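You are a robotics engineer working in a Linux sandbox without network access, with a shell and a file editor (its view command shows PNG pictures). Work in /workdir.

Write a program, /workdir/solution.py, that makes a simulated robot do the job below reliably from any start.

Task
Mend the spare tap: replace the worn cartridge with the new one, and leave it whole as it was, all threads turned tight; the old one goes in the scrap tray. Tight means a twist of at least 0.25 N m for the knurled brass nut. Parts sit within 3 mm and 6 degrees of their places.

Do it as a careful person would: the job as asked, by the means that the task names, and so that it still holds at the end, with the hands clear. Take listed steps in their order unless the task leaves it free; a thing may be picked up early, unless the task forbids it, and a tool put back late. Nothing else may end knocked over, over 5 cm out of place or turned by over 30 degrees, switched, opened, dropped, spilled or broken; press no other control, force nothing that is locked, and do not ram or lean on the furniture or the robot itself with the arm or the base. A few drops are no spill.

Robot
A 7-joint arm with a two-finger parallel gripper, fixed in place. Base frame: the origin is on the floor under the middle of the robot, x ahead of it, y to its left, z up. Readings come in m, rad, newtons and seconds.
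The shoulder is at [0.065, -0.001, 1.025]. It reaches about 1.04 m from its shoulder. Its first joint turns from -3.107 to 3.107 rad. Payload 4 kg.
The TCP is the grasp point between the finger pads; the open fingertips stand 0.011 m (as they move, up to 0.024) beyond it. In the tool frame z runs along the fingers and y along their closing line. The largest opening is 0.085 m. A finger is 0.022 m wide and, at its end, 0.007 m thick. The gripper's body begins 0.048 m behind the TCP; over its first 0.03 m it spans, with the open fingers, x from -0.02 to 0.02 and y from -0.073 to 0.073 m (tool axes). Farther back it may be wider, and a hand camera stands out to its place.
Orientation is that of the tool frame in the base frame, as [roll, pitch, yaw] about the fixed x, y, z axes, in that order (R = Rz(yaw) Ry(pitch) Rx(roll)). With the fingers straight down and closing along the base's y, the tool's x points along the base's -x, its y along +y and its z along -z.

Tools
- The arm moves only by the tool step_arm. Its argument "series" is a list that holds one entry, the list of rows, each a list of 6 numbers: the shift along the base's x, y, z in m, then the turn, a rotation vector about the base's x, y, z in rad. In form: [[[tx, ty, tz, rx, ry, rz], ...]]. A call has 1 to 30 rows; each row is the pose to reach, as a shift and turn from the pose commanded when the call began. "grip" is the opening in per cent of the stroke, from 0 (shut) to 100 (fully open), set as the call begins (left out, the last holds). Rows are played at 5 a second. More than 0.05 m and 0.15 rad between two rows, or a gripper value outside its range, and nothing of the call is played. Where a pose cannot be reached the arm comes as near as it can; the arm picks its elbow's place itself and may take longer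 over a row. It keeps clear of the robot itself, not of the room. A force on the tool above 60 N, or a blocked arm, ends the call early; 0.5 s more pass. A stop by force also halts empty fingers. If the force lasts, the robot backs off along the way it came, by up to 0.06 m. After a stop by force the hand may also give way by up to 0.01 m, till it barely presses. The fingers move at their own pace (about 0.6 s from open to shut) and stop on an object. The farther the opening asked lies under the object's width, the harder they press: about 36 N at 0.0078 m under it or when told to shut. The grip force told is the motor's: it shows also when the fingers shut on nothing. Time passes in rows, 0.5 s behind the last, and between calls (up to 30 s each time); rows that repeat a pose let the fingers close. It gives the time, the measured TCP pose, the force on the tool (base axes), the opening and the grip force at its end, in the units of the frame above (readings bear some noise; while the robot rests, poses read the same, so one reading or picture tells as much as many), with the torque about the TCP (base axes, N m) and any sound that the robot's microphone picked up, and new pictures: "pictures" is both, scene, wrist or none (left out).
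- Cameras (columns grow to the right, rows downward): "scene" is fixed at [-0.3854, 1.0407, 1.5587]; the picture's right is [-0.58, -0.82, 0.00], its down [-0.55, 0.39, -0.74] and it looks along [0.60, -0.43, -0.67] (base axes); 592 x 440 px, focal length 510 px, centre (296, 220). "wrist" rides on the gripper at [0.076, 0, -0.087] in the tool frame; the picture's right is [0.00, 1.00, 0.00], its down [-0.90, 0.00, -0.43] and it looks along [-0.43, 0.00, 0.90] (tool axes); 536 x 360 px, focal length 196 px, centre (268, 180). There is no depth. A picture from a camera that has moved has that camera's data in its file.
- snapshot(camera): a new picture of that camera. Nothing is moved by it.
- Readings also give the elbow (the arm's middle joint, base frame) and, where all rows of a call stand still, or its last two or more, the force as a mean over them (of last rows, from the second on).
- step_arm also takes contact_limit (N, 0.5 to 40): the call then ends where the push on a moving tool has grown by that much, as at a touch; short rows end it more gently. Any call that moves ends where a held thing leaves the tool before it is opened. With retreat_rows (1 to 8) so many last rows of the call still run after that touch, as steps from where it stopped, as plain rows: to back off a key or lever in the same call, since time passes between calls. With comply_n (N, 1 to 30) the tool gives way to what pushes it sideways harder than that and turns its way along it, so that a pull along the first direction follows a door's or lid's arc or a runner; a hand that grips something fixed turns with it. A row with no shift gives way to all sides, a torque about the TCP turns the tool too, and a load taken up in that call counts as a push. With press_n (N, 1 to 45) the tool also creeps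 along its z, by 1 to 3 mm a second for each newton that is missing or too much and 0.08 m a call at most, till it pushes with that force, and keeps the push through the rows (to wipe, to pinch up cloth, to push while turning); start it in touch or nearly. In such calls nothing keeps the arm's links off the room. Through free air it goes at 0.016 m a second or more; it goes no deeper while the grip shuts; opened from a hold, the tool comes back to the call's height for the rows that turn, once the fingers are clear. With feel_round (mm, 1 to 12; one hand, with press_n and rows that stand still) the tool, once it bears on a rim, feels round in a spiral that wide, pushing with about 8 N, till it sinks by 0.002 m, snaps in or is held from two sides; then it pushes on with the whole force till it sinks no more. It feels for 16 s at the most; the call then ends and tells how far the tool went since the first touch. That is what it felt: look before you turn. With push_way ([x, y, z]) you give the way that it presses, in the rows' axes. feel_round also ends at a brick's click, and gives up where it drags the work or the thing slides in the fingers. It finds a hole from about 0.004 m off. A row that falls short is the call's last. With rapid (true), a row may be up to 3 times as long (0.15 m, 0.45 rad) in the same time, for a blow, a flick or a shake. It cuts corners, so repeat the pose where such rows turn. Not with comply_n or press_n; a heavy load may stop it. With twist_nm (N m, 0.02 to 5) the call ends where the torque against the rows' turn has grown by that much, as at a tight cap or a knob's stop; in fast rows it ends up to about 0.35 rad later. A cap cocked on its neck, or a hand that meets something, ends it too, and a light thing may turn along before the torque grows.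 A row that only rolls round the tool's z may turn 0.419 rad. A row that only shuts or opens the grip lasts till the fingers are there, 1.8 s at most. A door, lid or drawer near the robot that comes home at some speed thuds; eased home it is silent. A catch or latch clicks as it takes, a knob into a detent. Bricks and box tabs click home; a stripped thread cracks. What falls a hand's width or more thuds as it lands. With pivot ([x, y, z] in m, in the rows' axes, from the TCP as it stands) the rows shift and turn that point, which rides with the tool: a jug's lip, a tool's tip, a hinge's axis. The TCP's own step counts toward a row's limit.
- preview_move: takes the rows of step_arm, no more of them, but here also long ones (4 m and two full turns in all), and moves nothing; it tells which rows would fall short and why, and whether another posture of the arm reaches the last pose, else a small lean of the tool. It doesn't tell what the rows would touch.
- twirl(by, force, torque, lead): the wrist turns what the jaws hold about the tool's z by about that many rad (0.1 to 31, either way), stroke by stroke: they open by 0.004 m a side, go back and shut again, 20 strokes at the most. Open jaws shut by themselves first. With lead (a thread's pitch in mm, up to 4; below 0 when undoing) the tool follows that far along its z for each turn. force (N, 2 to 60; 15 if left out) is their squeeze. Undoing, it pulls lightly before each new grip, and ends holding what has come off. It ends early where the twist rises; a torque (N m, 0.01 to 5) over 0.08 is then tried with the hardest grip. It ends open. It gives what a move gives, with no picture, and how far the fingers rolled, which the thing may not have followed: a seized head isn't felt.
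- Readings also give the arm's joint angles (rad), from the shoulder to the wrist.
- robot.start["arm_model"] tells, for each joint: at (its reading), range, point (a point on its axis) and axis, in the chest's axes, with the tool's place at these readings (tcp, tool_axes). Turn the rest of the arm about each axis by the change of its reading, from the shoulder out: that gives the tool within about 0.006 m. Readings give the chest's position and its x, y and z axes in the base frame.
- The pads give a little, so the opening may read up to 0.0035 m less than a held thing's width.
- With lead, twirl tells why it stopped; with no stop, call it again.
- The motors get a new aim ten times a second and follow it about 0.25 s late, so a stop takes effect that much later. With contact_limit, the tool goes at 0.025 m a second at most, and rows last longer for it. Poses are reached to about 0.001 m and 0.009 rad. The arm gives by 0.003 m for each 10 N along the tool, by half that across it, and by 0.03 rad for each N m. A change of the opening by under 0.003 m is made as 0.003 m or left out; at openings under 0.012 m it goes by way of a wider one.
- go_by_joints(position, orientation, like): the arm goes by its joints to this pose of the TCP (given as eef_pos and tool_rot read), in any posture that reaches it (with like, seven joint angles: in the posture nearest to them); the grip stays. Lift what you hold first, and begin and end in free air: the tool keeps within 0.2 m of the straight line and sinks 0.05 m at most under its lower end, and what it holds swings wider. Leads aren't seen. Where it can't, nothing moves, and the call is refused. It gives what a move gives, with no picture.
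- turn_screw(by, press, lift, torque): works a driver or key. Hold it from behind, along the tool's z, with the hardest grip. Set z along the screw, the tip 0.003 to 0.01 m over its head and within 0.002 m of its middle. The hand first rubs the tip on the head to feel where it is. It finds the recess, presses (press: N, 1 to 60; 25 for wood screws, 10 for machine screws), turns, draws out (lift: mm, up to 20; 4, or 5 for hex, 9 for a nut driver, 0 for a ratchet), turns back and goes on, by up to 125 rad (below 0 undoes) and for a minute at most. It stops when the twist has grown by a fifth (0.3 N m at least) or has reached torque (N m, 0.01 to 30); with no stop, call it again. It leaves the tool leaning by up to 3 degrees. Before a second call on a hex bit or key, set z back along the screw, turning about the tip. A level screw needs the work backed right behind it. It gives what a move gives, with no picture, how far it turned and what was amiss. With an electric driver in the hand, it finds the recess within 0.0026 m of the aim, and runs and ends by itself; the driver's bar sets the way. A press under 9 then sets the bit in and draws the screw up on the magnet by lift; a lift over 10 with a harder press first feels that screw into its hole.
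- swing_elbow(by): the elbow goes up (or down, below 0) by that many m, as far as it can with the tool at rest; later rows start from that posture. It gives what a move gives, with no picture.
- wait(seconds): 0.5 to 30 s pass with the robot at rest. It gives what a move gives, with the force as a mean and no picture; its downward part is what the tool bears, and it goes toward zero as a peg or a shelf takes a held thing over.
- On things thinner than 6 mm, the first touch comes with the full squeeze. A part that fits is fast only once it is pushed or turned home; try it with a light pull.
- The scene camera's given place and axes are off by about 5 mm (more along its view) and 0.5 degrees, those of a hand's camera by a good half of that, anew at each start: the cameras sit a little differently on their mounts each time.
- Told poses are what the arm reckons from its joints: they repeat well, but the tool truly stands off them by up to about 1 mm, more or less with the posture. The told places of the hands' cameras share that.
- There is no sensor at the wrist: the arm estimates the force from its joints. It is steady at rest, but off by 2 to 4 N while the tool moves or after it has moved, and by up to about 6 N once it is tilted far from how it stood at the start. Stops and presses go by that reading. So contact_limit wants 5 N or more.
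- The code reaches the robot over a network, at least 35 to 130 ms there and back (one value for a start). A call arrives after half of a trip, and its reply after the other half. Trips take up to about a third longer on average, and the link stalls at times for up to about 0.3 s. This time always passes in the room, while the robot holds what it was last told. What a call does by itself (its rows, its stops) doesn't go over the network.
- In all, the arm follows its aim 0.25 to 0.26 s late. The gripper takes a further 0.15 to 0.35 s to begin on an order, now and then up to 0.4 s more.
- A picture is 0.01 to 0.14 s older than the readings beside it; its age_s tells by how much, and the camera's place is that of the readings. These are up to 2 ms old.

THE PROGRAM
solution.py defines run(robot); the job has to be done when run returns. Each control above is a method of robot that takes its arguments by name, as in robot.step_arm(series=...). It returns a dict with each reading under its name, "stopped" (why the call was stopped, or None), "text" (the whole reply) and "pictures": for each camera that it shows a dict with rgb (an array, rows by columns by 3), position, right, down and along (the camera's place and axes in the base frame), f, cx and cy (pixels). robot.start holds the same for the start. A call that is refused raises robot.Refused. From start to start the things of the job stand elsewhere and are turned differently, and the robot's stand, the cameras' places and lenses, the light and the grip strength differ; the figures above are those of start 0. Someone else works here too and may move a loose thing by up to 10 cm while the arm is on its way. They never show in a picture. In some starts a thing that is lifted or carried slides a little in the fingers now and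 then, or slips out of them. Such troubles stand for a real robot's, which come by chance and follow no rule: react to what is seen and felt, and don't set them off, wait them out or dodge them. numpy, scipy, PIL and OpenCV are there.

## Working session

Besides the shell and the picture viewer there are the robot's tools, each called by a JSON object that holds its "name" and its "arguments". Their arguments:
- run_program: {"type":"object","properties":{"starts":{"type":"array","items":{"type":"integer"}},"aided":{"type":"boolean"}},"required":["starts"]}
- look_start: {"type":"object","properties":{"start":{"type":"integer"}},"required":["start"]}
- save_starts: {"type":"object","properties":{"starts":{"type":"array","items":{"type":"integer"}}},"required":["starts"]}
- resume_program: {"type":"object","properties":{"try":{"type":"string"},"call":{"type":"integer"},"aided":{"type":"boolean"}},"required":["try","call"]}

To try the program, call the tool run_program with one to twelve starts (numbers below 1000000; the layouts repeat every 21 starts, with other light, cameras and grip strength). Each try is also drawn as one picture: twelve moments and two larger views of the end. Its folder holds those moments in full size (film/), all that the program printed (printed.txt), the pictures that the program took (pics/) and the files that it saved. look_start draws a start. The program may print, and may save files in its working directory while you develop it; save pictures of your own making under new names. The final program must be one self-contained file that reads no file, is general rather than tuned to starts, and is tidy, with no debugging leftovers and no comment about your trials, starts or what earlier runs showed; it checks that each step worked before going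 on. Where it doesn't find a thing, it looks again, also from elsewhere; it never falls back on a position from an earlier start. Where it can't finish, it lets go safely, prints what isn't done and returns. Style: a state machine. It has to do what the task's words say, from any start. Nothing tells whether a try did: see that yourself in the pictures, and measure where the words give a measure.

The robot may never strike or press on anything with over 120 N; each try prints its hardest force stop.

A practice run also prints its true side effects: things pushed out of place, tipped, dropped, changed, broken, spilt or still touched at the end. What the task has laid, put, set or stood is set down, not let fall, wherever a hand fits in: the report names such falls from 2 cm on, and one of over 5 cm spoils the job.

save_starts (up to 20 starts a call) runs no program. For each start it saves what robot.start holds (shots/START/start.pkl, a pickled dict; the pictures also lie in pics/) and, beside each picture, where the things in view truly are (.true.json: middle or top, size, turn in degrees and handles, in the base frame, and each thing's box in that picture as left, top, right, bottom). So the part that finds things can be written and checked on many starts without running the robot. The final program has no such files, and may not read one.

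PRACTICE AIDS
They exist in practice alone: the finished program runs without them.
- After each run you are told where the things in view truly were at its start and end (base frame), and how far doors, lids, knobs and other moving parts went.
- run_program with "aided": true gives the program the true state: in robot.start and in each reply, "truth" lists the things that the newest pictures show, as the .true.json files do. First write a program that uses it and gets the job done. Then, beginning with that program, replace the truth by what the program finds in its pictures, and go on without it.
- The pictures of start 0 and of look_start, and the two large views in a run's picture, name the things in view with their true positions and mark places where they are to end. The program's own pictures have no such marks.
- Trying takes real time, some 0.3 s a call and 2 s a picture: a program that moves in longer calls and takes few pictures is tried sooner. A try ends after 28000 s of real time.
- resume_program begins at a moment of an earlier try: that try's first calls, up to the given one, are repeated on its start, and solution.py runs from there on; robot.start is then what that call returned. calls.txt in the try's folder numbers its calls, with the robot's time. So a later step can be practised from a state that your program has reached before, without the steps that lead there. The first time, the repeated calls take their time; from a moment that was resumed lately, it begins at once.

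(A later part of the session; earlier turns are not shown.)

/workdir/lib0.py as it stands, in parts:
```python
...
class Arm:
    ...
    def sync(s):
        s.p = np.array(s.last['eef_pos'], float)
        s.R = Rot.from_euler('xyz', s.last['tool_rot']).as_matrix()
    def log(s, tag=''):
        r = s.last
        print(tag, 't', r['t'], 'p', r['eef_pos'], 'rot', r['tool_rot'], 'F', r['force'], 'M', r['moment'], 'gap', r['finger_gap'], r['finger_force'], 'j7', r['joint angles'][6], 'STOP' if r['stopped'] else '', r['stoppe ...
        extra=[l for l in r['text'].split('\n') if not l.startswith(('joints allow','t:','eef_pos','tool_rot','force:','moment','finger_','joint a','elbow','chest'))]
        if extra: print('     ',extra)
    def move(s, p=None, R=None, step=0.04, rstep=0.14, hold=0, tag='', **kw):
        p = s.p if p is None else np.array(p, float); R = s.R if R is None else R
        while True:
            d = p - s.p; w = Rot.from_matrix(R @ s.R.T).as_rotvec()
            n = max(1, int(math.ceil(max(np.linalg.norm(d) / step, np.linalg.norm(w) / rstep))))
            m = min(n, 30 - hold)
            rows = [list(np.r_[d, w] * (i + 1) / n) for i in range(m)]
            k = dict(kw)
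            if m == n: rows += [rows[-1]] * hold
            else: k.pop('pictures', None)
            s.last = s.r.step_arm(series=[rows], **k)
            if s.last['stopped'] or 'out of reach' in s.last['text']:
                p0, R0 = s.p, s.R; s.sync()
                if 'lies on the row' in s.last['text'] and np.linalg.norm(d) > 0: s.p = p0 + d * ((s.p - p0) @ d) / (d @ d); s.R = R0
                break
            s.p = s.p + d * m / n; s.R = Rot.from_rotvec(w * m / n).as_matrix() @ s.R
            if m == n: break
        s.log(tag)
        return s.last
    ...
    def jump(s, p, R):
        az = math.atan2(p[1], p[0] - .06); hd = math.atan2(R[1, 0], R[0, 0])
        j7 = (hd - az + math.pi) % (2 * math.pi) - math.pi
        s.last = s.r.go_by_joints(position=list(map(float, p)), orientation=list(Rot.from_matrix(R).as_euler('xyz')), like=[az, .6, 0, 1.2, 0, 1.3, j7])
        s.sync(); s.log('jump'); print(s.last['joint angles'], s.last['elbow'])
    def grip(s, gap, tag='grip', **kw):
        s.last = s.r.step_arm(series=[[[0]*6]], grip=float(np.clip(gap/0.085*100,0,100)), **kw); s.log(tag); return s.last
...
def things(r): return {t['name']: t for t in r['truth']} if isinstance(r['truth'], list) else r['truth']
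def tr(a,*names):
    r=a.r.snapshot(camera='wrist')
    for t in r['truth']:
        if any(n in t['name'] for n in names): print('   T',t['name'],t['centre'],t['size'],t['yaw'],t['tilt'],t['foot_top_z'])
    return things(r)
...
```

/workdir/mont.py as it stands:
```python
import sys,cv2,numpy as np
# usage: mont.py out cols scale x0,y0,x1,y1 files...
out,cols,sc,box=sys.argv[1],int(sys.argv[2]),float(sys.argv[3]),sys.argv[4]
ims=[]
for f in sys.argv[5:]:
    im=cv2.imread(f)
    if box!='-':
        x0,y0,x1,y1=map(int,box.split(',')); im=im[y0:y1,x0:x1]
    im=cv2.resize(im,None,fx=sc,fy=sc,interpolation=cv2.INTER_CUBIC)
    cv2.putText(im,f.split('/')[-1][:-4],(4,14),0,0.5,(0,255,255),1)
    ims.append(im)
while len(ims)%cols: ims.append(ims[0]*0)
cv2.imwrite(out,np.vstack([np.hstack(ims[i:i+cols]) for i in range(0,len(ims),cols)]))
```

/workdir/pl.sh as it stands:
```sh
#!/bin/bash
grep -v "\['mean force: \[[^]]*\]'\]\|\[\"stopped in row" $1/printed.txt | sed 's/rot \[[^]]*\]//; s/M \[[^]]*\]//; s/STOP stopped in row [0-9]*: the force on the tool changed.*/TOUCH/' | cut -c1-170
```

```bash
cd /workdir
cat > solution.py <<'E'
exec(open('/workdir/lib0.py').read())
S=np.array([0.06,0,1.025])
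def frame(h,l=0.):
    x=np.array([math.cos(h)*math.cos(l),math.sin(h)*math.cos(l),math.sin(l)]); z=np.array([math.cos(h)*math.sin(l),math.sin(h)*math.sin(l),-math.cos(l)])
    return np.c_[x,np.cross(z,x),z]
def az(p): return math.atan2(p[1],p[0]-.06)
def rad(p): return math.hypot(p[1],p[0]-.06)
def at(p,z): return np.array([p[0],p[1],z])
def pull(p,r):
    k=min(1,r/rad(p)); return np.array([.06+(p[0]-.06)*k,p[1]*k,p[2]])
NM=dict(lever='tap lever',dome='chrome dome',nut='knurled brass nut',washer='red washer',worn='worn cartridge',new='new cartridge')
GZ=dict(lever=.926,dome=.895,nut=.886,washer=.9055,worn=.897,new=.897); FOOT=dict(lever=.901,dome=.858,nut=.861,washer=.882,worn=.844,new=.844)
W=dict(lever=.044,dome=.056,nut=.049,washer=.036,worn=.035,new=.035)
class Job:
    def __init__(s,robot):
        s.r=robot; s.a=Arm(robot); s.T=things(robot.start); s.n=0; s.T0=dict(s.T); a=s.a
        def log(tag=''):
            t=a.last['text']; x=[l for l in t.split('\n') if l.startswith(('heard','out of','stopped')) and 'as much as was asked' not in l]
            if x or tag: print(' ',tag,a.last['t'],a.last['eef_pos'],a.last['finger_gap'],a.last['finger_force'],x)
        a.log=log
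    def see(s,tag,cam='wrist'):
        r=s.r.snapshot(camera=cam); s.n+=1; T=things(r); s.T.update(T); l=s.a.last
        pickle.dump(dict(pic=r['pictures'][cam],pos=l['eef_pos'],rot=l['tool_rot'],gap=l['finger_gap'],truth=r['truth']),open(f'{s.n:02d}_{tag}.pkl','wb'))
        for k,t in T.items():
            if k in('spare tap','scrap','spares insert','tap leaflet'):
                c=t.get('centre',t.get('top'))
                if k in s.T0 and np.linalg.norm(np.subtract(c,s.T0[k].get('centre',s.T0[k].get('top'))))>.0025: print('MOVED',tag,k,s.T0[k].get('centre',s.T0[k].get('top')),s.T0[k]['yaw'],c,t['yaw'])
                s.T0[k]=t
        return T
    def axis(s):
        t=s.T['spare tap']; y=math.radians(t['yaw']); s.h=y+math.pi
        return np.array([t['centre'][0]+.0535*math.cos(y),t['centre'][1]+.0535*math.sin(y),0])
    def pos(s,k):
        t=s.T[NM[k]]; c=np.array(t['centre'])
        if k=='lever': y=math.radians(t['yaw']); c[:2]+=.032*np.array([math.cos(y),math.sin(y)])
        return c
    def go(s,p,h,**kw):
        a=s.a; H=.97
        if np.linalg.norm(a.p[:2]-p[:2])>.03:
            if a.p[2]<.83: a.move(at(a.p,.83))
            a.move(pull(at(a.p,H),.675)); a.move(pull(at(p,H),.675),frame(h))
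            if p[2]<.83: a.move(at(p,.83))
        a.move(p,frame(h),hold=1,**kw)
    def settle(s):
        a=s.a; p,R=a.p,a.R; a.sync(); a.move(p,R,hold=1)
    def hand(s,k,tag):
        s.see(f'{tag}_{k}'); d=s.pos(k)-np.array(s.a.last['eef_pos']); t=s.T[NM[k]]
        print('HAND',tag,k,np.round(s.a.R.T@d*1000,1),'tilt',t['tilt'],'yaw',t['yaw'],'gap',s.a.last['finger_gap'],s.a.last['finger_force'])
        if s.a.last['finger_gap']<W[k]-.002:
            s.r.wait(seconds=2); s.see('lost','scene'); s.see('lost'); print('LOST',s.T[NM[k]]); raise SystemExit
    def spot(s,taken,c):
        pic=s.r.start['pictures']['scene']; xs=np.arange(-.3,.9,.005); ys=np.arange(-.1,.9,.005); X,Y=np.meshgrid(xs,ys); P=np.stack([X,Y,X*0+.74],-1)
        free=np.zeros(X.shape,bool)
        for p in s.maps:
            v=P-p['position']; w=np.maximum(v@p['along'],1e-3)
            im=cv2.remap(p['rgb'],(p['cx']+p['f']*(v@p['right'])/w).astype('f4'),(p['cy']+p['f']*(v@p['down'])/w).astype('f4'),cv2.INTER_LINEAR)
            hsv=cv2.cvtColor(im,cv2.COLOR_RGB2HSV); free|=(hsv[...,0]>9)&(hsv[...,0]<24)&(hsv[...,1]>90)&(hsv[...,2]>40)
        free=cv2.morphologyEx(free.astype('u1'),cv2.MORPH_CLOSE,np.ones((3,3)))>0
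        u=(X-c[0])*math.cos(s.h)+(Y-c[1])*math.sin(s.h); v=-(X-c[0])*math.sin(s.h)+(Y-c[1])*math.cos(s.h)
        free&=~((u>-.075)&(u<.181)&(abs(v)<.065))
        for k in ('scrap','new cartridge'):
            t=s.T[k]; q=t.get('centre',t.get('top')); free&=np.hypot(X-q[0],Y-q[1])>(.075 if k=='scrap' else .03)
        for q,k in taken:
            free&=np.hypot(X-q[0],Y-q[1])>.028
            if k=='lever': free&=np.hypot(X-q[0]-.06*math.cos(s.h),Y-q[1]-.06*math.sin(s.h))>.03
        D=cv2.distanceTransform(free.astype('u1'),cv2.DIST_L2,5)*.005
        tall=np.hypot(u-np.clip(u,0,.17),v)
        sc=np.minimum(D,.065)-.03*np.hypot(X-c[0],Y-c[1])-9*(np.hypot(X-.06,Y)>.70)-9*(tall<.115)
        if not taken: sc-=9*(np.roll(D,(-round(.06*math.sin(s.h)/.005),-round(.06*math.cos(s.h)/.005)),(0,1))<.03)
        i=np.unravel_index(sc.argmax(),sc.shape); print('spot',P[i],D[i]); return P[i]
    def run(s):
        a=s.a; c=s.axis(); A=az(c)
        a.jump(np.array([.06+.47*math.cos(A),.47*math.sin(A),1.10]),frame(A,.5))
        s.maps=[s.r.start['pictures']['scene'],s.r.snapshot(camera='wrist')['pictures']['wrist']]; s.see('over'); c=s.axis()
        a.move(pull(at(c,1.0),.62),frame(A)); s.see('mid'); c=s.axis()
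        for i,d in enumerate((-2.2,-.7,.8,2.3)):
            a.move(at(c,.965),frame(A+d),hold=1); s.see(f'cal{i}'); c=s.axis()
        spots={}
        for k in ('lever','dome','nut','washer','worn'):
            s.go(at(c,.96 if k=='lever' else .94),s.h,grip=100); s.see('on_'+k); c=s.axis()
            a.move(at(c,GZ[k]+.02),grip=min(100,(W[k]+.018)/.00085)); s.settle(); a.move(at(c,GZ[k]),hold=1)
            if k=='nut':
                for i in range(6):
                    a.last=s.r.twirl(by=-31,force=30,lead=-1.5); a.log('twirl'); a.sync()
                    if a.last['stopped']: break
                    a.move(at(c,a.p[2]-.002),frame(math.atan2(a.R[1,0],a.R[0,0])))
                a.move(a.p+Z*.06); 
                if abs(a.last['joint angles'][6]-(s.h-A))>2.5: a.move(R=frame(A))
                a.move(R=frame(s.h))
            else: a.grip(.033 if k=='washer' else 0)
            a.move(at(a.p,.965),hold=1); s.hand(k,'off')
            if k=='worn': P=np.array(s.T['scrap']['top']); z=.744
            else: P=s.spot([(q,n) for n,q in spots.items()],c); spots[k]=P; z=.74
            z+=GZ[k]-FOOT[k]
            s.go(at(P,z+.04),s.h); s.hand(k,'park')
            if k=='worn': P=np.array(s.T['scrap']['top']); a.move(at(P,z+.04))
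            a.move(at(P,z+.01)); a.move(at(P,z-.008),contact_limit=5,step=.003); a.grip(W[k]+.016,tag=''); a.move(at(a.p,.83)); 
        N=s.pos('new'); A2=az(N)
        for l in np.arange(0,1.3,.05):
            if np.linalg.norm(at(N,.785)-frame(A2,l)[:,2]*.31-S)<.70: break
        R=frame(A2,l); print('lean',l)
        s.go(pull(at(N,.95),.6),A2,grip=100); s.see('far_new'); a.move(at(N,.785)-R[:,2]*.09,R,hold=1); s.see('near_new')
        if np.linalg.norm(s.pos('new')-N)>.003: print('MOVED new',N,s.pos('new'))
        N=s.pos('new')
        a.move(at(N,.785)-R[:,2]*.07); a.move(at(N,.781)-R[:,2]*.008,hold=1,grip=70); a.grip(0); a.move(a.p+Z*.03,hold=1); s.hand('new','lean')
        P=s.spot([(q,n) for n,q in spots.items()],c); off=a.p-N; off[2]=0
        a.move(pull(at(a.p,.9),.7)); a.move(pull(at(a.p,.97),.66)); a.move(at(P,.97),frame(az(P),l)); off=-frame(az(P),l)[:,2]*.008
        a.move(at(P,.79)+off,hold=1); s.hand('new','leanpark'); a.move(at(P,.768)+off,contact_limit=5,step=.003); a.grip(.06,tag=''); a.move(a.p-a.R[:,2]*.06+Z*.02); spots['new']=P
        a.move(at(P,.86),frame(s.h))
        for k in ('new','washer','nut','dome','lever'):
            z=.74+GZ[k]-FOOT[k]
            s.go(at(spots[k],.84 if k=='new' else .81),s.h,grip=100); s.see('table_'+k); P=s.pos(k)
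            if np.linalg.norm((P-spots[k])[:2])>.004: print('MOVED',k,spots[k],P)
            a.move(at(P,z+.025),grip=min(100,(W[k]+(.008 if k=='washer' else .018))/.00085)); s.settle()
            if k=='washer': a.move(at(P,z-.008),contact_limit=5,step=.002)
            else: a.move(at(P,z+.0005),hold=1)
            a.grip(.033 if k=='washer' else 0,tag=''); a.move(at(P,z+.04),hold=1); s.hand(k,'pick')
            s.go(at(c,.965)-frame(s.h)[:,0]*.045,s.h); s.see('aside_'+k); c=s.axis()
            a.move(at(c,.965),hold=1); s.settle(); s.hand(k,'fit'); d=s.pos(k)-np.array(a.last['eef_pos']); d[2]=0
            if np.linalg.norm(d)<.0015: d*=0
            a.move(at(c,.945 if k in('lever','dome') else .935)-d,contact_limit=8); a.move(at(c,GZ[k]-.006)-d,contact_limit=6,step=.003,tag='seat')
            if k=='nut':
                for i in range(5):
                    a.last=s.r.twirl(by=31,force=30,lead=1.5,torque=.25); a.log('twirl'); a.sync()
                    if a.last['stopped']: break
                    a.move(at(c,a.p[2]),frame(math.atan2(a.R[1,0],a.R[0,0])))
                s.see('snug'); print(s.T[NM[k]]['yaw']-s.T['spare tap']['yaw'])
                a.last=s.r.twirl(by=.5,force=30,lead=1.5,torque=.35); a.log('twirl'); a.sync(); s.see('tight'); print(s.T[NM[k]]['yaw']-s.T['spare tap']['yaw'])
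                a.move(at(c,.945)); 
                if abs(a.last['joint angles'][6]-(s.h-A))>2.5: a.move(R=frame(A))
            else: a.grip(W[k]+.016,tag='')
            a.move(at(c,.965 if k=='lever' else .945),frame(s.h))
            if k in('dome','lever'):
                a.grip(.022 if k=='dome' else .014,tag=''); a.move(at(c,.915),contact_limit=5,step=.003,tag='top')
                for n in (15,21,27,33):
                    a.move(hold=8,press_n=n,tag=f'press{n}')
                    if 'snap' in a.last['text']: break
                a.sync(); a.move(a.p+Z*.025); s.settle()
            a.move(at(c,.965 if k=='lever' else .945),grip=100,hold=2); s.see('done_'+k); print('DONE',k,np.round(s.pos(k)-c,4),s.T[NM[k]]['foot_top_z'],s.T[NM[k]]['yaw']-s.T['spare tap']['yaw'])
        a.move(pull(at(c,1.05),.5))
def run(robot):
    try: Job(robot).run()
    except SystemExit: pass
E
```

```text
(no output)
```

{"name": "run_program", "arguments": {"starts": [12,1], "aided": true}}

```text
start 12: the program ran to its end; ended at 336 s after 143 calls; force stops 0; side effects: tp new is still touched; picture: runs/014_start12/film.png
truly, at the start (base frame, m): spare tap middle [0.437, 0.547, 0.806], turned -35.0 degrees; new cartridge middle [0.134, 0.804, 0.781], turned 52.0 degrees; chrome dome middle [0.481, 0.517, 0.879], turned -35.0 degrees; tap lever middle [0.455, 0.535, 0.918], turned -35.0 degrees; scrap top [0.543, 0.295, 0.744], turned -45.0 degrees
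truly, at the end (base frame, m): spare tap middle [0.438, 0.547, 0.806], turned -35.0 degrees; new cartridge middle [0.229, 0.59, 0.777], turned 41.0 degrees; red washer middle [0.404, 0.322, 0.742], turned -35.0 degrees; knurled brass nut middle [0.275, 0.5, 0.755], turned 144.0 degrees; chrome dome middle [0.595, 0.435, 0.761], turned -35.0 degrees; tap lever middle [0.378, 0.429, 0.756], turned -35.0 degrees; worn cartridge middle [0.543, 0.296, 0.78], turned -35.0 degrees; scrap top [0.543, 0.295, 0.744], turned -45.0 degrees; spares insert middle [0.128, 0.768, 0.744], turned -72.0 degrees; tap leaflet middle [0.416, 0.974, 0.873], turned -34.0 degrees; scrap tray middle [0.543, 0.295, 0.755], turned -45.0 degrees
  jump 5.4 [0.3574, 0.3639, 1.0999] 0.0853 0.0 []
[0.543, 0.052, -0.353, 1.758, 0.019, 0.838, -0.01] [0.0801, 0.005, 1.445]
  grip 27.8 [0.4814, 0.5163, 0.9265] 0.044 27.2 []
   28.9 [0.4807, 0.5172, 0.9656] 0.044 26.4 ['heard: pop']
HAND off lever [0.7 0.1 9.6] tilt 0 yaw -35.0 gap 0.044 26.4
spot [0.405 0.41  0.74 ] 0.065906994
HAND park lever [0.8 0.6 9.3] tilt 0 yaw -35.0 gap 0.044 26.8
  grip 48.8 [0.4804, 0.5161, 0.8954] 0.056 26.2 ['heard: pop']
HAND off dome [-0.4  0.3 15.9] tilt 0 yaw -35.0 gap 0.056 26.4
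spot [0.595 0.435 0.74 ] 0.065906994
HAND park dome [-0.   0.1 15.6] tilt 0 yaw -35.0 gap 0.056 26.9
  twirl 143.7 [0.4804, 0.5168, 0.8892] 0.0727 0.1 []
  twirl 217.2 [0.4813, 0.5166, 0.8919] 0.0727 0.0 []
  twirl 237.4 [0.4811, 0.5176, 0.8945] 0.0488 26.5 ['stopped: it has come off its thread and is still held']
HAND off nut [0.1 0.1 8.4] tilt 1 yaw 144.0 gap 0.0488 26.5
spot [0.275 0.5   0.74 ] 0.06698449
HAND park nut [0.3 0.5 8.7] tilt 1 yaw 144.0 gap 0.0488 26.2
  grip 263.3 [0.4823, 0.5161, 0.9056] 0.0355 16.7 []
HAND off washer [ 1.1  0.1 21. ] tilt 0 yaw -35.0 gap 0.0355 16.0
spot [0.405 0.32  0.74 ] 0.065
HAND park washer [ 1.5  0.3 21.6] tilt 0 yaw -35.0 gap 0.0355 16.2
  grip 287.9 [0.4816, 0.5168, 0.8972] 0.0348 26.8 []
HAND off worn [ 0.6  0.4 17.5] tilt 0 yaw -35.0 gap 0.0348 26.8
HAND park worn [ 0.4  0.2 17.5] tilt 0 yaw -35.0 gap 0.0348 26.9
lean 0.4
  grip 311.3 [0.1336, 0.802, 0.7879] 0.0345 26.3 []
HAND lean new [-1.5  0.3  7.7] tilt 0 yaw 52.0 gap 0.0345 26.8
spot [0.23  0.585 0.74 ] 0.06892249
HAND leanpark new [-0.8  0.7  6.8] tilt 0 yaw 41.0 gap 0.0345 26.8
   332.6 [0.2306, 0.5851, 0.8334] 0.0115 26.7 ['stopped in row 2: the held thing left the tool; the commanded pose is now the measured one']
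HAND pick new [ 4.   2.9 56.4] tilt 5 yaw 41.0 gap 0.0115 26.7
LOST {'name': 'new cartridge', 'centre': [0.229, 0.59, 0.777], 'size': [0.035, 0.035, 0.072], 'yaw': 41.0, 'tilt': 5, 'foot_top_z': [0.74, 0.815]}

start 1: the program ran to its end; ended at 571 s after 94 calls; force stops 0; side effects: none; picture: runs/014_start1/film.png
truly, at the start (base frame, m): spare tap middle [0.286, 0.541, 0.806], turned -15.0 degrees; new cartridge middle [0.058, 0.686, 0.781], turned 54.0 degrees; chrome dome middle [0.338, 0.528, 0.879], turned -15.0 degrees; tap lever middle [0.307, 0.536, 0.918], turned -15.0 degrees; scrap top [0.499, 0.261, 0.744], turned -46.0 degrees
truly, at the end (base frame, m): spare tap middle [0.331, 0.532, 0.806], turned -11.0 degrees; new cartridge middle [0.058, 0.686, 0.781], turned 54.0 degrees; red washer middle [0.383, 0.523, 0.884], turned -12.0 degrees; knurled brass nut middle [0.384, 0.522, 0.881], turned 63.0 degrees; chrome dome middle [0.59, 0.476, 0.761], turned -28.0 degrees; tap lever middle [0.279, 0.407, 0.756], turned -15.0 degrees; worn cartridge middle [0.384, 0.523, 0.88], turned -12.0 degrees; scrap top [0.499, 0.261, 0.744], turned -46.0 degrees; scrap tray middle [0.499, 0.261, 0.755], turned -46.0 degrees; tap leaflet middle [0.299, 0.886, 0.873], turned -40.0 degrees; spares insert middle [0.076, 0.719, 0.744], turned -7.0 degrees
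  jump 5.9 [0.2794, 0.4159, 1.1003] 0.0851 0.1 []
[0.684, 0.056, -0.421, 1.754, 0.04, 0.838, -0.033] [0.08, 0.009, 1.445]
  grip 28.4 [0.3377, 0.5275, 0.9267] 0.0442 32.6 ['heard: pop']
HAND off lever [-0.4 -0.7  9.5] tilt 0 yaw -15.0 gap 0.0442 32.2
spot [0.31 0.4  0.74] 0.065906994
HAND park lever [ 0.2 -1.5  8.6] tilt 0 yaw -15.0 gap 0.0442 32.7
  grip 49.0 [0.3382, 0.5274, 0.8958] 0.056 32.7 ['heard: pop']
HAND off dome [-0.2 -0.9 16.1] tilt 0 yaw -15.0 gap 0.056 32.0
spot [0.475 0.5   0.74 ] 0.065906994
HAND park dome [ 0.8 -0.7 16.4] tilt 0 yaw -15.0 gap 0.056 32.1
  twirl 141.7 [0.3377, 0.5282, 0.892] 0.073 0.1 []
  twirl 215.0 [0.3379, 0.5283, 0.8945] 0.073 0.1 []
  twirl 300.6 [0.3392, 0.5292, 0.8988] 0.073 0.0 []
  twirl 378.8 [0.339, 0.5293, 0.9026] 0.073 0.0 []
  twirl 452.6 [0.339, 0.5308, 0.9073] 0.0723 0.0 []
  twirl 541.8 [0.3387, 0.5301, 0.911] 0.071 0.1 []
HAND off nut [-0.8  2.1 82.8] tilt 0 yaw 70.0 gap 0.071 0.0
spot [0.4   0.385 0.74 ] 0.065984495
HAND park nut [ 96.  123.3 -77.3] tilt 0 yaw 70.0 gap 0.071 0.0
  grip 565.8 [0.3391, 0.5301, 0.9048] 0.0483 32.4 []
   567.4 [0.3395, 0.5306, 0.9654] 0.0333 0.1 ['stopped in row 3: the held thing left the tool; the commanded pose is now the measured one']
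MOVED off_washer spare tap [0.287, 0.541, 0.806] -12.0 [0.331, 0.532, 0.806] -11.0
HAND off washer [-44.    3.5  81.4] tilt 0 yaw -12.0 gap 0.0333 0.1
LOST {'name': 'red washer', 'centre': [0.383, 0.523, 0.884], 'size': [0.036, 0.036, 0.004], 'yaw': -12.0, 'tilt': 0, 'foot_top_z': [0.882, 0.886]}
```

```bash
cd /workdir; cp solution.py aided1.py; cat > pk.py <<'E'
import sys,cv2,pickle,numpy as np
# usage: pk.py out cols scale box files(pkl)...
out,cols,sc,box=sys.argv[1],int(sys.argv[2]),float(sys.argv[3]),sys.argv[4]
ims=[]
for f in sys.argv[5:]:
    im=pickle.load(open(f,'rb'))['pic']['rgb'][:,:,::-1]
    if box!='-':
        x0,y0,x1,y1=map(int,box.split(',')); im=im[y0:y1,x0:x1]
    im=cv2.resize(im,None,fx=sc,fy=sc,interpolation=cv2.INTER_CUBIC)
    cv2.putText(im,f.split('/')[-2][-8:]+' '+f.split('/')[-1][:-4],(4,14),0,0.45,(0,255,255),1)
    ims.append(im)
while len(ims)%cols: ims.append(ims[0]*0)
cv2.imwrite(out,np.vstack([np.hstack(ims[i:i+cols]) for i in range(0,len(ims),cols)]))
E
R=runs/014_start12; ls $R | grep pkl | tail -7 | tr '\n' ' '; python3 pk.py tmp/a.png 4 1.5 170,90,366,320 $R/*_lean_new.pkl $R/*table_new.pkl $R/*pick_new.pkl runs/014_start1/*off_nut.pkl; grep -n twirl runs/014_start1/calls.txt | head -2; tail -12 $R/calls.txt | tr '\n' ';'
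cat > solution.py <<'E'
exec(open('/workdir/lib0.py').read())
def run(robot):
    for i in range(12):
        r=robot.twirl(by=-2.8,force=30,lead=-1.5); T=things(robot.snapshot(camera='wrist')); n=T['knurled brass nut']
        print(r['eef_pos'],r['tool_rot'],r['stopped'],[l for l in r['text'].split('\n') if l.startswith(('fingers','strokes','heard'))],n['centre'],n['yaw'],n['tilt'],T['spare tap']['yaw'])
        if r['stopped']: break
E
```

```text
23_near_new.pkl 24_lean_new.pkl 25_leanpark_new.pkl 26_table_new.pkl 27_pick_new.pkl 28_lost.pkl 29_lost.pkl 57:57 141.7 s twirl
59:59 215.0 s twirl
132 325.8 s step_arm;133 326.8 s step_arm;134 326.9 s snapshot;135 328.2 s step_arm;136 329.2 s step_arm;137 330.2 s step_arm;138 331.5 s step_arm;139 332.6 s step_arm;140 332.7 s snapshot;141 335.3 s wait;142 335.4 s snapshot;143 335.5 s snapshot;
```

View /workdir/tmp/a.png

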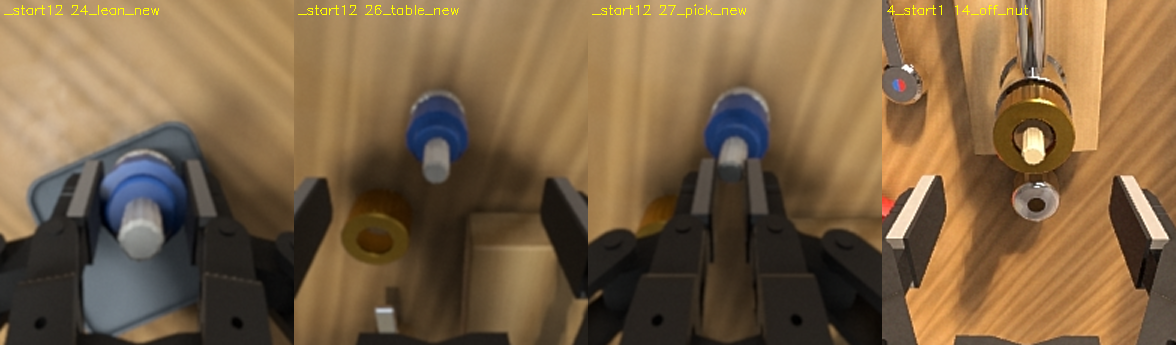

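{"name": "resume_program", "arguments": {"try": "runs/014_start1", "call": 56, "aided": true}}

```text
start 1: the program ran to its end; ended at 302 s after 18 calls; force stops 0; side effects: tp nut is still touched; picture: runs/015_start1/film.png
truly, at the start (base frame, m): spare tap middle [0.286, 0.541, 0.806], turned -15.0 degrees; new cartridge middle [0.058, 0.686, 0.781], turned 54.0 degrees; chrome dome middle [0.338, 0.528, 0.879], turned -15.0 degrees; tap lever middle [0.307, 0.536, 0.918], turned -15.0 degrees; scrap top [0.499, 0.261, 0.744], turned -46.0 degrees
truly, at the end (base frame, m): spare tap middle [0.287, 0.541, 0.806], turned -15.0 degrees; new cartridge middle [0.058, 0.686, 0.781], turned 54.0 degrees; red washer middle [0.338, 0.528, 0.884], turned -15.0 degrees; knurled brass nut middle [0.338, 0.527, 0.887], turned -8.0 degrees; chrome dome middle [0.475, 0.499, 0.761], turned -15.0 degrees; tap lever middle [0.279, 0.407, 0.756], turned -15.0 degrees; worn cartridge middle [0.338, 0.528, 0.88], turned -15.0 degrees; scrap top [0.499, 0.261, 0.744], turned -46.0 degrees; scrap tray middle [0.499, 0.261, 0.755], turned -46.0 degrees; spares insert middle [0.076, 0.719, 0.744], turned -7.0 degrees; tap leaflet middle [0.299, 0.886, 0.873], turned -40.0 degrees
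[0.3374, 0.5282, 0.8877] [3.14, 0.0, -2.707] None ['fingers rolled: -2.793', 'strokes: 2'] [0.338, 0.528, 0.876] 146.0 0 -15.0
[0.338, 0.5287, 0.8888] [-3.129, 0.011, -1.995] None ['fingers rolled: -2.793', 'strokes: 2'] [0.338, 0.528, 0.877] -53.0 0 -15.0
[0.338, 0.5287, 0.8901] [3.135, 0.019, -2.356] None ['fingers rolled: -2.793', 'strokes: 3'] [0.338, 0.528, 0.878] 108.0 0 -15.0
[0.338, 0.5285, 0.8917] [3.12, 0.012, -2.719] None ['fingers rolled: -2.793', 'strokes: 3'] [0.338, 0.528, 0.878] -91.0 0 -15.0
[0.3383, 0.5286, 0.8929] [3.124, 0.026, -2.021] None ['fingers rolled: -2.793', 'strokes: 2'] [0.338, 0.528, 0.879] 70.0 0 -15.0
[0.3383, 0.5288, 0.8943] [3.13, 0.009, -2.372] None ['fingers rolled: -2.793', 'strokes: 3'] [0.338, 0.528, 0.88] -129.0 0 -15.0
[0.3374, 0.5283, 0.8947] [3.131, 0.0, -2.726] None ['fingers rolled: -2.793', 'strokes: 3'] [0.338, 0.528, 0.88] 31.0 0 -15.0
[0.3374, 0.5275, 0.8961] [3.138, 0.005, -2.026] None ['fingers rolled: -2.793', 'strokes: 2'] [0.338, 0.528, 0.881] -168.0 0 -15.0
[0.3383, 0.5283, 0.9026] [3.135, 0.0, -2.387] it has come off its thread and is still held ['fingers rolled: -2.793', 'strokes: 3'] [0.338, 0.527, 0.887] -8.0 0 -15.0
```

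```bash
cd /workdir
python3 - <<'E'
s=open('aided1.py').read()
old=s[s.index("                for i in range(6):\n                    a.last=s.r.twirl(by=-31"):s.index("            else: a.grip(.033 if k=='washer' else 0)\n")]
s=s.replace(old,"                s.unscrew(c)\n")
old=s[s.index("                for i in range(5):\n                    a.last=s.r.twirl(by=31"):s.index("            else: a.grip(W[k]+.016,tag='')\n")]
s=s.replace(old,"                s.screw(c)\n")
s=s.replace("    def run(s):\n",'''    def roll(s,ang,rate=.41,dz=0,wait=0,**kw):
        a=s.a; n=int(math.ceil(abs(ang)/rate)); h0=math.atan2(a.R[1,0],a.R[0,0]); j0=a.last['joint angles'][6]; t0=a.last['t']
        a.last=s.r.step_arm(series=[[[0]*6]*wait+[[0,0,dz*(i+1)/n,0,0,ang*(i+1)/n] for i in range(n)]],**kw)
        if a.last['stopped'] or 'out of reach' in a.last['text']:
            p=a.p; a.sync(); a.p[:2]=p[:2]; a.R=frame(math.atan2(a.R[1,0],a.R[0,0]))
        else: a.p=a.p+Z*dz; a.R=frame(h0+ang)
        l=a.last; print('  roll',round(ang,2),round(l['t']-t0,1),'j7',l['joint angles'][6],l['eef_pos'],l['force'],l['moment'][2],l['finger_gap'],[x for x in l['text'].split('\\n') if x.startswith(('heard','out of','stopped'))])
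    def nut(s):
        T=things(s.r.snapshot(camera='wrist')); n=T['knurled brass nut']; print('   nut',n['centre'],n['yaw'],n['tilt'],'tap',T['spare tap']['centre'],T['spare tap']['yaw'])
    def unscrew(s,c):
        a=s.a; z=a.p[2]
        for i in range(8):
            s.roll(-2.8-a.last['joint angles'][6],wait=3,grip=.060/.00085); a.grip(0,tag='')
            s.roll(5.6,dz=.0013); z+=.0013; s.nut()
            if i>=3:
                z0=a.last['eef_pos'][2]; a.move(a.p+Z*.003,hold=1); print('  pull',a.last['eef_pos'][2]-z0,a.last['force'])
                if a.last['eef_pos'][2]-z0>.002 and a.last['force'][2]>-5: break
                a.move(a.p-Z*.003)
        a.move(a.p+Z*.06,contact_limit=8); s.roll(s.h-az(c)-2.8)
    def screw(s,c):
        a=s.a; tot=0
        a.move(a.p-Z*.0008)
        for i in range(8):
            if i: s.roll(2.8-a.last['joint angles'][6],wait=3,grip=.060/.00085); a.grip(0,tag='')
            ang=-2.8-a.last['joint angles'][6]
            s.roll(ang,rate=.41 if tot<16 else .2,dz=ang*.0015/6.283,twist_nm=.25); tot-=ang; s.nut()
            if a.last['stopped']: break
        a.grip(.06,tag=''); s.roll(-a.last['joint angles'][6]+s.h-az(c)); a.grip(0,tag='')
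        s.roll(-.6,rate=.03,twist_nm=.33); s.nut(); a.move(hold=2); print(a.last['moment'])
        a.grip(.06,tag=''); a.move(hold=2); print(a.last['moment'])
        a.last=s.r.twirl(by=.5,force=60,lead=1.5,torque=.33); a.log('twirl'); a.sync(); s.nut(); a.move(at(c,.945))
    def run(s):
''')
# simple recovery when the part still stands
s=s.replace("s.r.wait(seconds=2); s.see('lost','scene'); s.see('lost'); print('LOST',s.T[NM[k]]); raise SystemExit","s.a.grip(.085); s.r.wait(seconds=1); s.see('lost','scene'); s.see('lost'); print('LOST',s.T[NM[k]]); raise SystemExit")
s=s.replace("a.grip(.033 if k=='washer' else 0,tag=''); a.move(at(P,z+.04)","a.grip(.033 if k=='washer' else 0); a.move(at(P,z+.04)")
open('aided2.py','w').write(s); open('solution.py','w').write(s)
E
```

```text
(no output)
```

{"name": "run_program", "arguments": {"starts": [12,17], "aided": true}}

```text
start 12: the program ran to its end; ended at 453 s after 309 calls; force stops 0; side effects: none; picture: runs/016_start12/film.png
truly, at the start (base frame, m): spare tap middle [0.437, 0.547, 0.806], turned -35.0 degrees; new cartridge middle [0.134, 0.804, 0.781], turned 52.0 degrees; chrome dome middle [0.481, 0.517, 0.879], turned -35.0 degrees; tap lever middle [0.455, 0.535, 0.918], turned -35.0 degrees; scrap top [0.543, 0.295, 0.744], turned -45.0 degrees
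truly, at the end (base frame, m): spare tap middle [0.437, 0.547, 0.806], turned -35.0 degrees; chrome dome middle [0.481, 0.516, 0.879], turned -35.0 degrees; tap lever middle [0.455, 0.535, 0.918], turned -35.0 degrees; worn cartridge middle [0.543, 0.295, 0.78], turned -35.0 degrees; scrap top [0.543, 0.295, 0.744], turned -45.0 degrees; scrap tray middle [0.543, 0.295, 0.755], turned -45.0 degrees
 nut [0.3 0.2 9.9] tilt 0 yaw 44.0 gap 0.0475 26.1
HAND fit nut [ 0.4 -0.1 11. ] tilt 0 yaw 44.0 gap 0.0475 26.8
  seat 306.2 [0.4809, 0.5163, 0.892] 0.048 26.9 []
  roll -4.25 6.6 j7 -2.302 [0.4806, 0.5172, 0.891] [-2.1, 2.4, 5.5] 0.06 0.0475 []
   nut [0.481, 0.516, 0.88] 160.0 0 tap [0.437, 0.547, 0.806] -35.0
  roll 5.1 6.5 j7 2.229 [0.4808, 0.5167, 0.8906] [-1.6, -1.8, 0.6] 0.11 0.0605 []
  roll -5.03 6.0 j7 -2.185 [0.4806, 0.5167, 0.8895] [-0.5, -0.9, 5.4] 0.19 0.048 []
   nut [0.481, 0.516, 0.879] -128.0 0 tap [0.437, 0.547, 0.806] -35.0
  roll 4.98 6.2 j7 2.159 [0.4809, 0.5165, 0.8889] [-0.5, -0.7, 0.3] 0.12 0.0605 []
  roll -4.96 7.2 j7 -2.19 [0.4807, 0.5167, 0.8879] [1.0, -1.1, 1.8] 0.06 0.0485 []
   nut [0.481, 0.516, 0.878] -52.0 0 tap [0.437, 0.547, 0.806] -35.0
  roll 4.99 6.5 j7 2.232 [0.481, 0.5164, 0.8874] [-0.5, -1.6, 1.0] 0.03 0.0595 []
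  roll -5.03 1.6 j7 1.59 [0.4808, 0.5164, 0.8877] [-0.8, -1.0, 0.2] 0.14 0.0488 ['stopped in row 3: the torque grew by the amount asked; the commanded pose is now the measured one']
   nut [0.481, 0.516, 0.878] -99.0 0 tap [0.437, 0.547, 0.806] -35.0
  roll 0.05 0.8 j7 1.644 [0.4809, 0.5165, 0.8879] [0.1, 0.1, 0.7] 0.21 0.06 []
  roll -0.6 4.5 j7 1.08 [0.4806, 0.5163, 0.8876] [0.4, -0.9, 0.9] 0.29 0.0488 []
   nut [0.481, 0.516, 0.878] -134.0 0 tap [0.437, 0.547, 0.806] -35.0
[0.21, -0.17, 0.27]
[0.21, -0.05, 0.25]
  twirl 370.1 [0.4813, 0.5166, 0.8876] 0.0727 0.0 []
   nut [0.481, 0.516, 0.878] -162.0 0 tap [0.437, 0.547, 0.806] -35.0
DONE nut [ 2.00e-04 -3.00e-04  8.78e-01] [0.863, 0.893] -127.0
  grip 384.8 [0.5947, 0.4349, 0.7777] 0.056 26.7 []
HAND pick dome [-0.5  0.2 16.4] tilt 0 yaw -35.0 gap 0.056 27.1
HAND fit dome [-0.5 -0.  16. ] tilt 0 yaw -35.0 gap 0.056 26.5
  seat 398.7 [0.4812, 0.5169, 0.8969] 0.056 27.1 []
  top 405.1 [0.4811, 0.5162, 0.9266] 0.0215 0.1 []
  press15 407.5 [0.4812, 0.5166, 0.9261] 0.022 0.3 []
  press21 409.9 [0.4814, 0.5167, 0.925] 0.0225 1.9 ['heard: snap']
DONE dome [ 2.00e-04 -3.00e-04  8.79e-01] [0.858, 0.901] 0.0
  grip 424.1 [0.404, 0.4108, 0.7658] 0.044 26.8 []
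HAND pick lever [-0.9 -0.3  8.9] tilt 0 yaw -35.0 gap 0.044 26.5
HAND fit lever [ 0.3  0.5 11.2] tilt 3 yaw -35.0 gap 0.044 26.8
  seat 437.0 [0.48, 0.5165, 0.9287] 0.044 26.4 []
  top 442.5 [0.4803, 0.5161, 0.9524] 0.014 0.0 []
  press15 444.9 [0.4804, 0.5164, 0.9521] 0.014 0.8 []
  press21 447.3 [0.4801, 0.5164, 0.9508] 0.0145 1.1 ['heard: snap']
DONE lever [4.00e-04 3.00e-04 9.18e-01] [0.901, 0.934] 0.0

start 17: the program ran to its end; ended at 261 s after 186 calls; force stops 0; side effects: none; picture: runs/016_start17/film.png
truly, at the start (base frame, m): spare tap middle [0.353, 0.57, 0.806], turned -83.0 degrees; new cartridge middle [0.167, 0.865, 0.781], turned -120.0 degrees; chrome dome middle [0.36, 0.517, 0.879], turned -83.0 degrees; tap lever middle [0.356, 0.549, 0.918], turned -83.0 degrees; scrap top [0.645, 0.311, 0.744], turned -38.0 degrees
truly, at the end (base frame, m): spare tap middle [0.353, 0.57, 0.806], turned -83.0 degrees; new cartridge middle [0.36, 0.517, 0.88], turned -163.0 degrees; red washer middle [0.497, 0.454, 0.742], turned -77.0 degrees; knurled brass nut middle [0.225, 0.564, 0.755], turned -77.0 degrees; chrome dome middle [0.4, 0.38, 0.761], turned -83.0 degrees; tap lever middle [0.48, 0.576, 0.756], turned -80.0 degrees; worn cartridge middle [0.645, 0.312, 0.78], turned -83.0 degrees; scrap tray middle [0.645, 0.311, 0.755], turned -38.0 degrees
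.6] -0.13 0.0484 []
   nut [0.359, 0.517, 0.878] -161.0 0 tap [0.353, 0.57, 0.806] -83.0
  roll -5.52 6.5 j7 -1.637 [0.3593, 0.5172, 0.8879] [0.9, -1.4, 1.0] -0.06 0.0604 []
  roll 5.6 5.2 j7 2.796 [0.3588, 0.5169, 0.8896] [-2.0, -1.3, 0.8] -0.09 0.0484 []
   nut [0.359, 0.517, 0.88] 160.0 0 tap [0.353, 0.57, 0.806] -83.0
  roll -5.6 6.3 j7 -1.649 [0.3593, 0.517, 0.8898] [1.0, 0.0, 0.2] -0.03 0.0604 []
  roll 5.6 5.3 j7 2.789 [0.3587, 0.517, 0.891] [-0.6, -1.3, -0.5] 0.0 0.0488 []
   nut [0.359, 0.517, 0.881] 121.0 0 tap [0.353, 0.57, 0.806] -83.0
  pull 9.999999999998899e-05 [1.0, -1.1, -7.2]
  roll -5.59 5.9 j7 -1.621 [0.3596, 0.5167, 0.8912] [1.7, 0.0, 0.1] 0.02 0.0608 []
  roll 5.6 5.2 j7 2.822 [0.3591, 0.5166, 0.8926] [0.0, -0.9, -0.1] -0.19 0.0484 []
   nut [0.36, 0.517, 0.883] 82.0 0 tap [0.353, 0.57, 0.806] -83.0
  pull 0.0024000000000000687 [-0.4, 0.7, 0.6]
  roll -2.15 2.3 j7 1.403 [0.3591, 0.5173, 0.955] [1.8, -0.9, 0.9] -0.04 0.0484 []
HAND off nut [-1.7 -0.1 10. ] tilt 0 yaw -41.0 gap 0.0484 42.2
spot [0.225 0.565 0.74 ] 0.065
HAND park nut [-0.1  0.4 10.6] tilt 0 yaw -77.0 gap 0.0484 43.0
  grip 160.8 [0.3596, 0.5172, 0.9051] 0.0356 20.4 []
HAND off washer [-0.2  0.4 21. ] tilt 0 yaw -83.0 gap 0.0356 20.8
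spot [0.495 0.455 0.74 ] 0.065
HAND park washer [ 0.2  0.1 21.4] tilt 0 yaw -83.0 gap 0.0356 20.5
  grip 180.0 [0.3596, 0.5168, 0.8976] 0.0348 42.1 []
HAND off worn [ 0.   0.8 17.4] tilt 0 yaw -83.0 gap 0.0348 42.2
HAND park worn [ 0.3  0.2 17. ] tilt 0 yaw -83.0 gap 0.0348 42.4
lean 0.6000000000000001
  grip 203.8 [0.1667, 0.86, 0.7872] 0.0348 42.7 []
HAND lean new [1.1 0.4 8. ] tilt 0 yaw -120.0 gap 0.0348 42.5
spot [0.49  0.365 0.74 ] 0.065
HAND leanpark new [0.1 0.5 8.1] tilt 0 yaw -163.0 gap 0.0348 42.9
  grip 227.1 [0.4913, 0.3661, 0.7936] 0.0344 42.9 []
HAND pick new [-0.2  0.7 17.3] tilt 0 yaw -163.0 gap 0.0344 42.4
HAND fit new [ 0.1  0.3 17.7] tilt 1 yaw -163.0 gap 0.0344 42.3
  seat 240.8 [0.3592, 0.517, 0.8978] 0.0344 42.1 []
DONE new [5.0e-04 1.0e-04 8.8e-01] [0.844, 0.916] -80.0
  grip 256.3 [0.4966, 0.4551, 0.7629] 0.0356 20.2 []
   257.7 [0.4968, 0.4546, 0.8036] 0.0324 0.2 ['stopped in row 3: the held thing left the tool; the commanded pose is now the measured one']
HAND pick washer [-0.6 -0.1 61.6] tilt 0 yaw -77.0 gap 0.0324 0.2
  grip 259.1 [0.4968, 0.4546, 0.8037] 0.0852 0.2 []
LOST {'name': 'red washer', 'centre': [0.497, 0.454, 0.742], 'size': [0.036, 0.036, 0.004], 'yaw': -77.0, 'tilt': 0, 'foot_top_z': [0.74, 0.745]}
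```

```bash
cd /workdir; sed -n '9,30p' runs/016_start12/printed.txt | cut -c1-120; grep -h "HAND\|MOVED" runs/016_start12/printed.txt | tail -12;  head -14 runs/016_start17/printed.txt | cut -c1-120
```

```text
HAND off dome [ 0.3  0.5 16.2] tilt 0 yaw -35.0 gap 0.056 27.0
spot [0.595 0.435 0.74 ] 0.065906994
HAND park dome [ 0.8 -0.3 15.7] tilt 0 yaw -35.0 gap 0.056 26.8
  roll -4.3 5.4 j7 -2.32 [0.4815, 0.5157, 0.8863] [-2.7, -0.4, 1.7] 0.07 0.06 []
  roll 5.6 5.7 j7 2.592 [0.4801, 0.5163, 0.8875] [-4.6, 0.4, 1.3] 0.05 0.0488 []
   nut [0.481, 0.517, 0.877] -74.0 0 tap [0.437, 0.547, 0.806] -35.0
  roll -5.39 6.7 j7 -2.189 [0.4812, 0.5157, 0.887] [-2.2, -0.3, 0.9] 0.13 0.06 []
  roll 5.6 5.8 j7 2.805 [0.4803, 0.5164, 0.8889] [-4.8, 1.8, 1.2] 0.03 0.0485 []
   nut [0.481, 0.516, 0.878] -114.0 0 tap [0.437, 0.547, 0.806] -35.0
  roll -5.61 7.6 j7 -2.143 [0.4815, 0.5164, 0.8884] [-1.5, -1.1, 0.9] -0.01 0.0605 []
  roll 5.6 5.8 j7 2.78 [0.4806, 0.5165, 0.8904] [-7.0, 0.1, 0.9] 0.04 0.0488 []
   nut [0.481, 0.516, 0.88] -152.0 0 tap [0.437, 0.547, 0.806] -35.0
  roll -5.58 7.6 j7 -2.161 [0.4813, 0.5157, 0.89] [-2.7, -1.9, 1.7] 0.08 0.06 []
  roll 5.6 5.7 j7 2.805 [0.4799, 0.516, 0.892] [-4.9, 1.3, 0.6] 0.02 0.0485 []
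   nut [0.481, 0.516, 0.881] 170.0 0 tap [0.437, 0.547, 0.806] -35.0
  pull 0.0 [-5.0, 0.2, -3.3]
  roll -5.61 8.0 j7 -2.143 [0.4811, 0.5156, 0.8916] [-3.0, -0.6, 4.0] 0.02 0.06 []
  roll 5.6 5.8 j7 2.784 [0.4805, 0.5161, 0.8929] [-4.6, -0.2, 0.7] 0.09 0.048 []
   nut [0.481, 0.516, 0.882] 131.0 0 tap [0.437, 0.547, 0.806] -35.0
  pull 0.0020000000000000018 [-4.1, -0.4, -0.6]
  roll -1.16 1.7 j7 1.864 [0.4818, 0.5166, 0.9563] [-1.2, -0.1, 1.0] 0.1 0.048 []
HAND off nut [-1.2 -0.7 10.8] tilt 0 yaw 64.0 gap 0.048 26.8
HAND lean new [-0.8  0.4  8. ] tilt 0 yaw 51.0 gap 0.0345 26.8
HAND leanpark new [0.2 0.8 7.5] tilt 0 yaw 40.0 gap 0.0345 26.6
HAND pick new [ 0.4  0.1 17.6] tilt 0 yaw 40.0 gap 0.0345 26.7
HAND fit new [ 0.1 -0.1 20.2] tilt 0 yaw 43.0 gap 0.0345 26.4
HAND pick washer [ 0.2  0.1 21.9] tilt 0 yaw -35.0 gap 0.0355 14.2
HAND fit washer [-0.4 -0.1 22. ] tilt 0 yaw -35.0 gap 0.0355 14.8
HAND pick nut [0.3 0.2 9.9] tilt 0 yaw 44.0 gap 0.0475 26.1
HAND fit nut [ 0.4 -0.1 11. ] tilt 0 yaw 44.0 gap 0.0475 26.8
HAND pick dome [-0.5  0.2 16.4] tilt 0 yaw -35.0 gap 0.056 27.1
HAND fit dome [-0.5 -0.  16. ] tilt 0 yaw -35.0 gap 0.056 26.5
HAND pick lever [-0.9 -0.3  8.9] tilt 0 yaw -35.0 gap 0.044 26.5
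HAND fit lever [ 0.3  0.5 11.2] tilt 3 yaw -35.0 gap 0.044 26.8
  jump 7.8 [0.2958, 0.4068, 1.0996] 0.0852 0.0 []
[0.688, 0.054, -0.372, 1.756, 0.033, 0.84, -0.023] [0.0799, 0.009, 1.4451]
  grip 30.8 [0.359, 0.5167, 0.9267] 0.044 42.1 []
   31.7 [0.3596, 0.5164, 0.9651] 0.044 41.6 ['heard: pop']
HAND off lever [0.8 0.4 9.1] tilt 0 yaw -83.0 gap 0.044 41.6
spot [0.485 0.545 0.74 ] 0.065
HAND park lever [ 0.7  0.8 11.6] tilt 4 yaw -80.0 gap 0.044 42.0
  grip 49.0 [0.359, 0.517, 0.8947] 0.056 43.2 []
   50.2 [0.359, 0.5172, 0.965] 0.056 43.2 ['heard: pop']
HAND off dome [-0.3  1.  15. ] tilt 0 yaw -83.0 gap 0.056 43.2
spot [0.4  0.38 0.74] 0.06698449
HAND park dome [ 0.3  0.2 14.6] tilt 0 yaw -83.0 gap 0.056 42.0
  roll -3.22 4.1 j7 -2.089 [0.3586, 0.5174, 0.8856] [0.1, -0.4, 0.3] -0.09 0.0604 []
  roll 5.6 5.3 j7 2.489 [0.3586, 0.517, 0.8875] [-1.9, -2.2, 0.6] -0.09 0.0484 []
```

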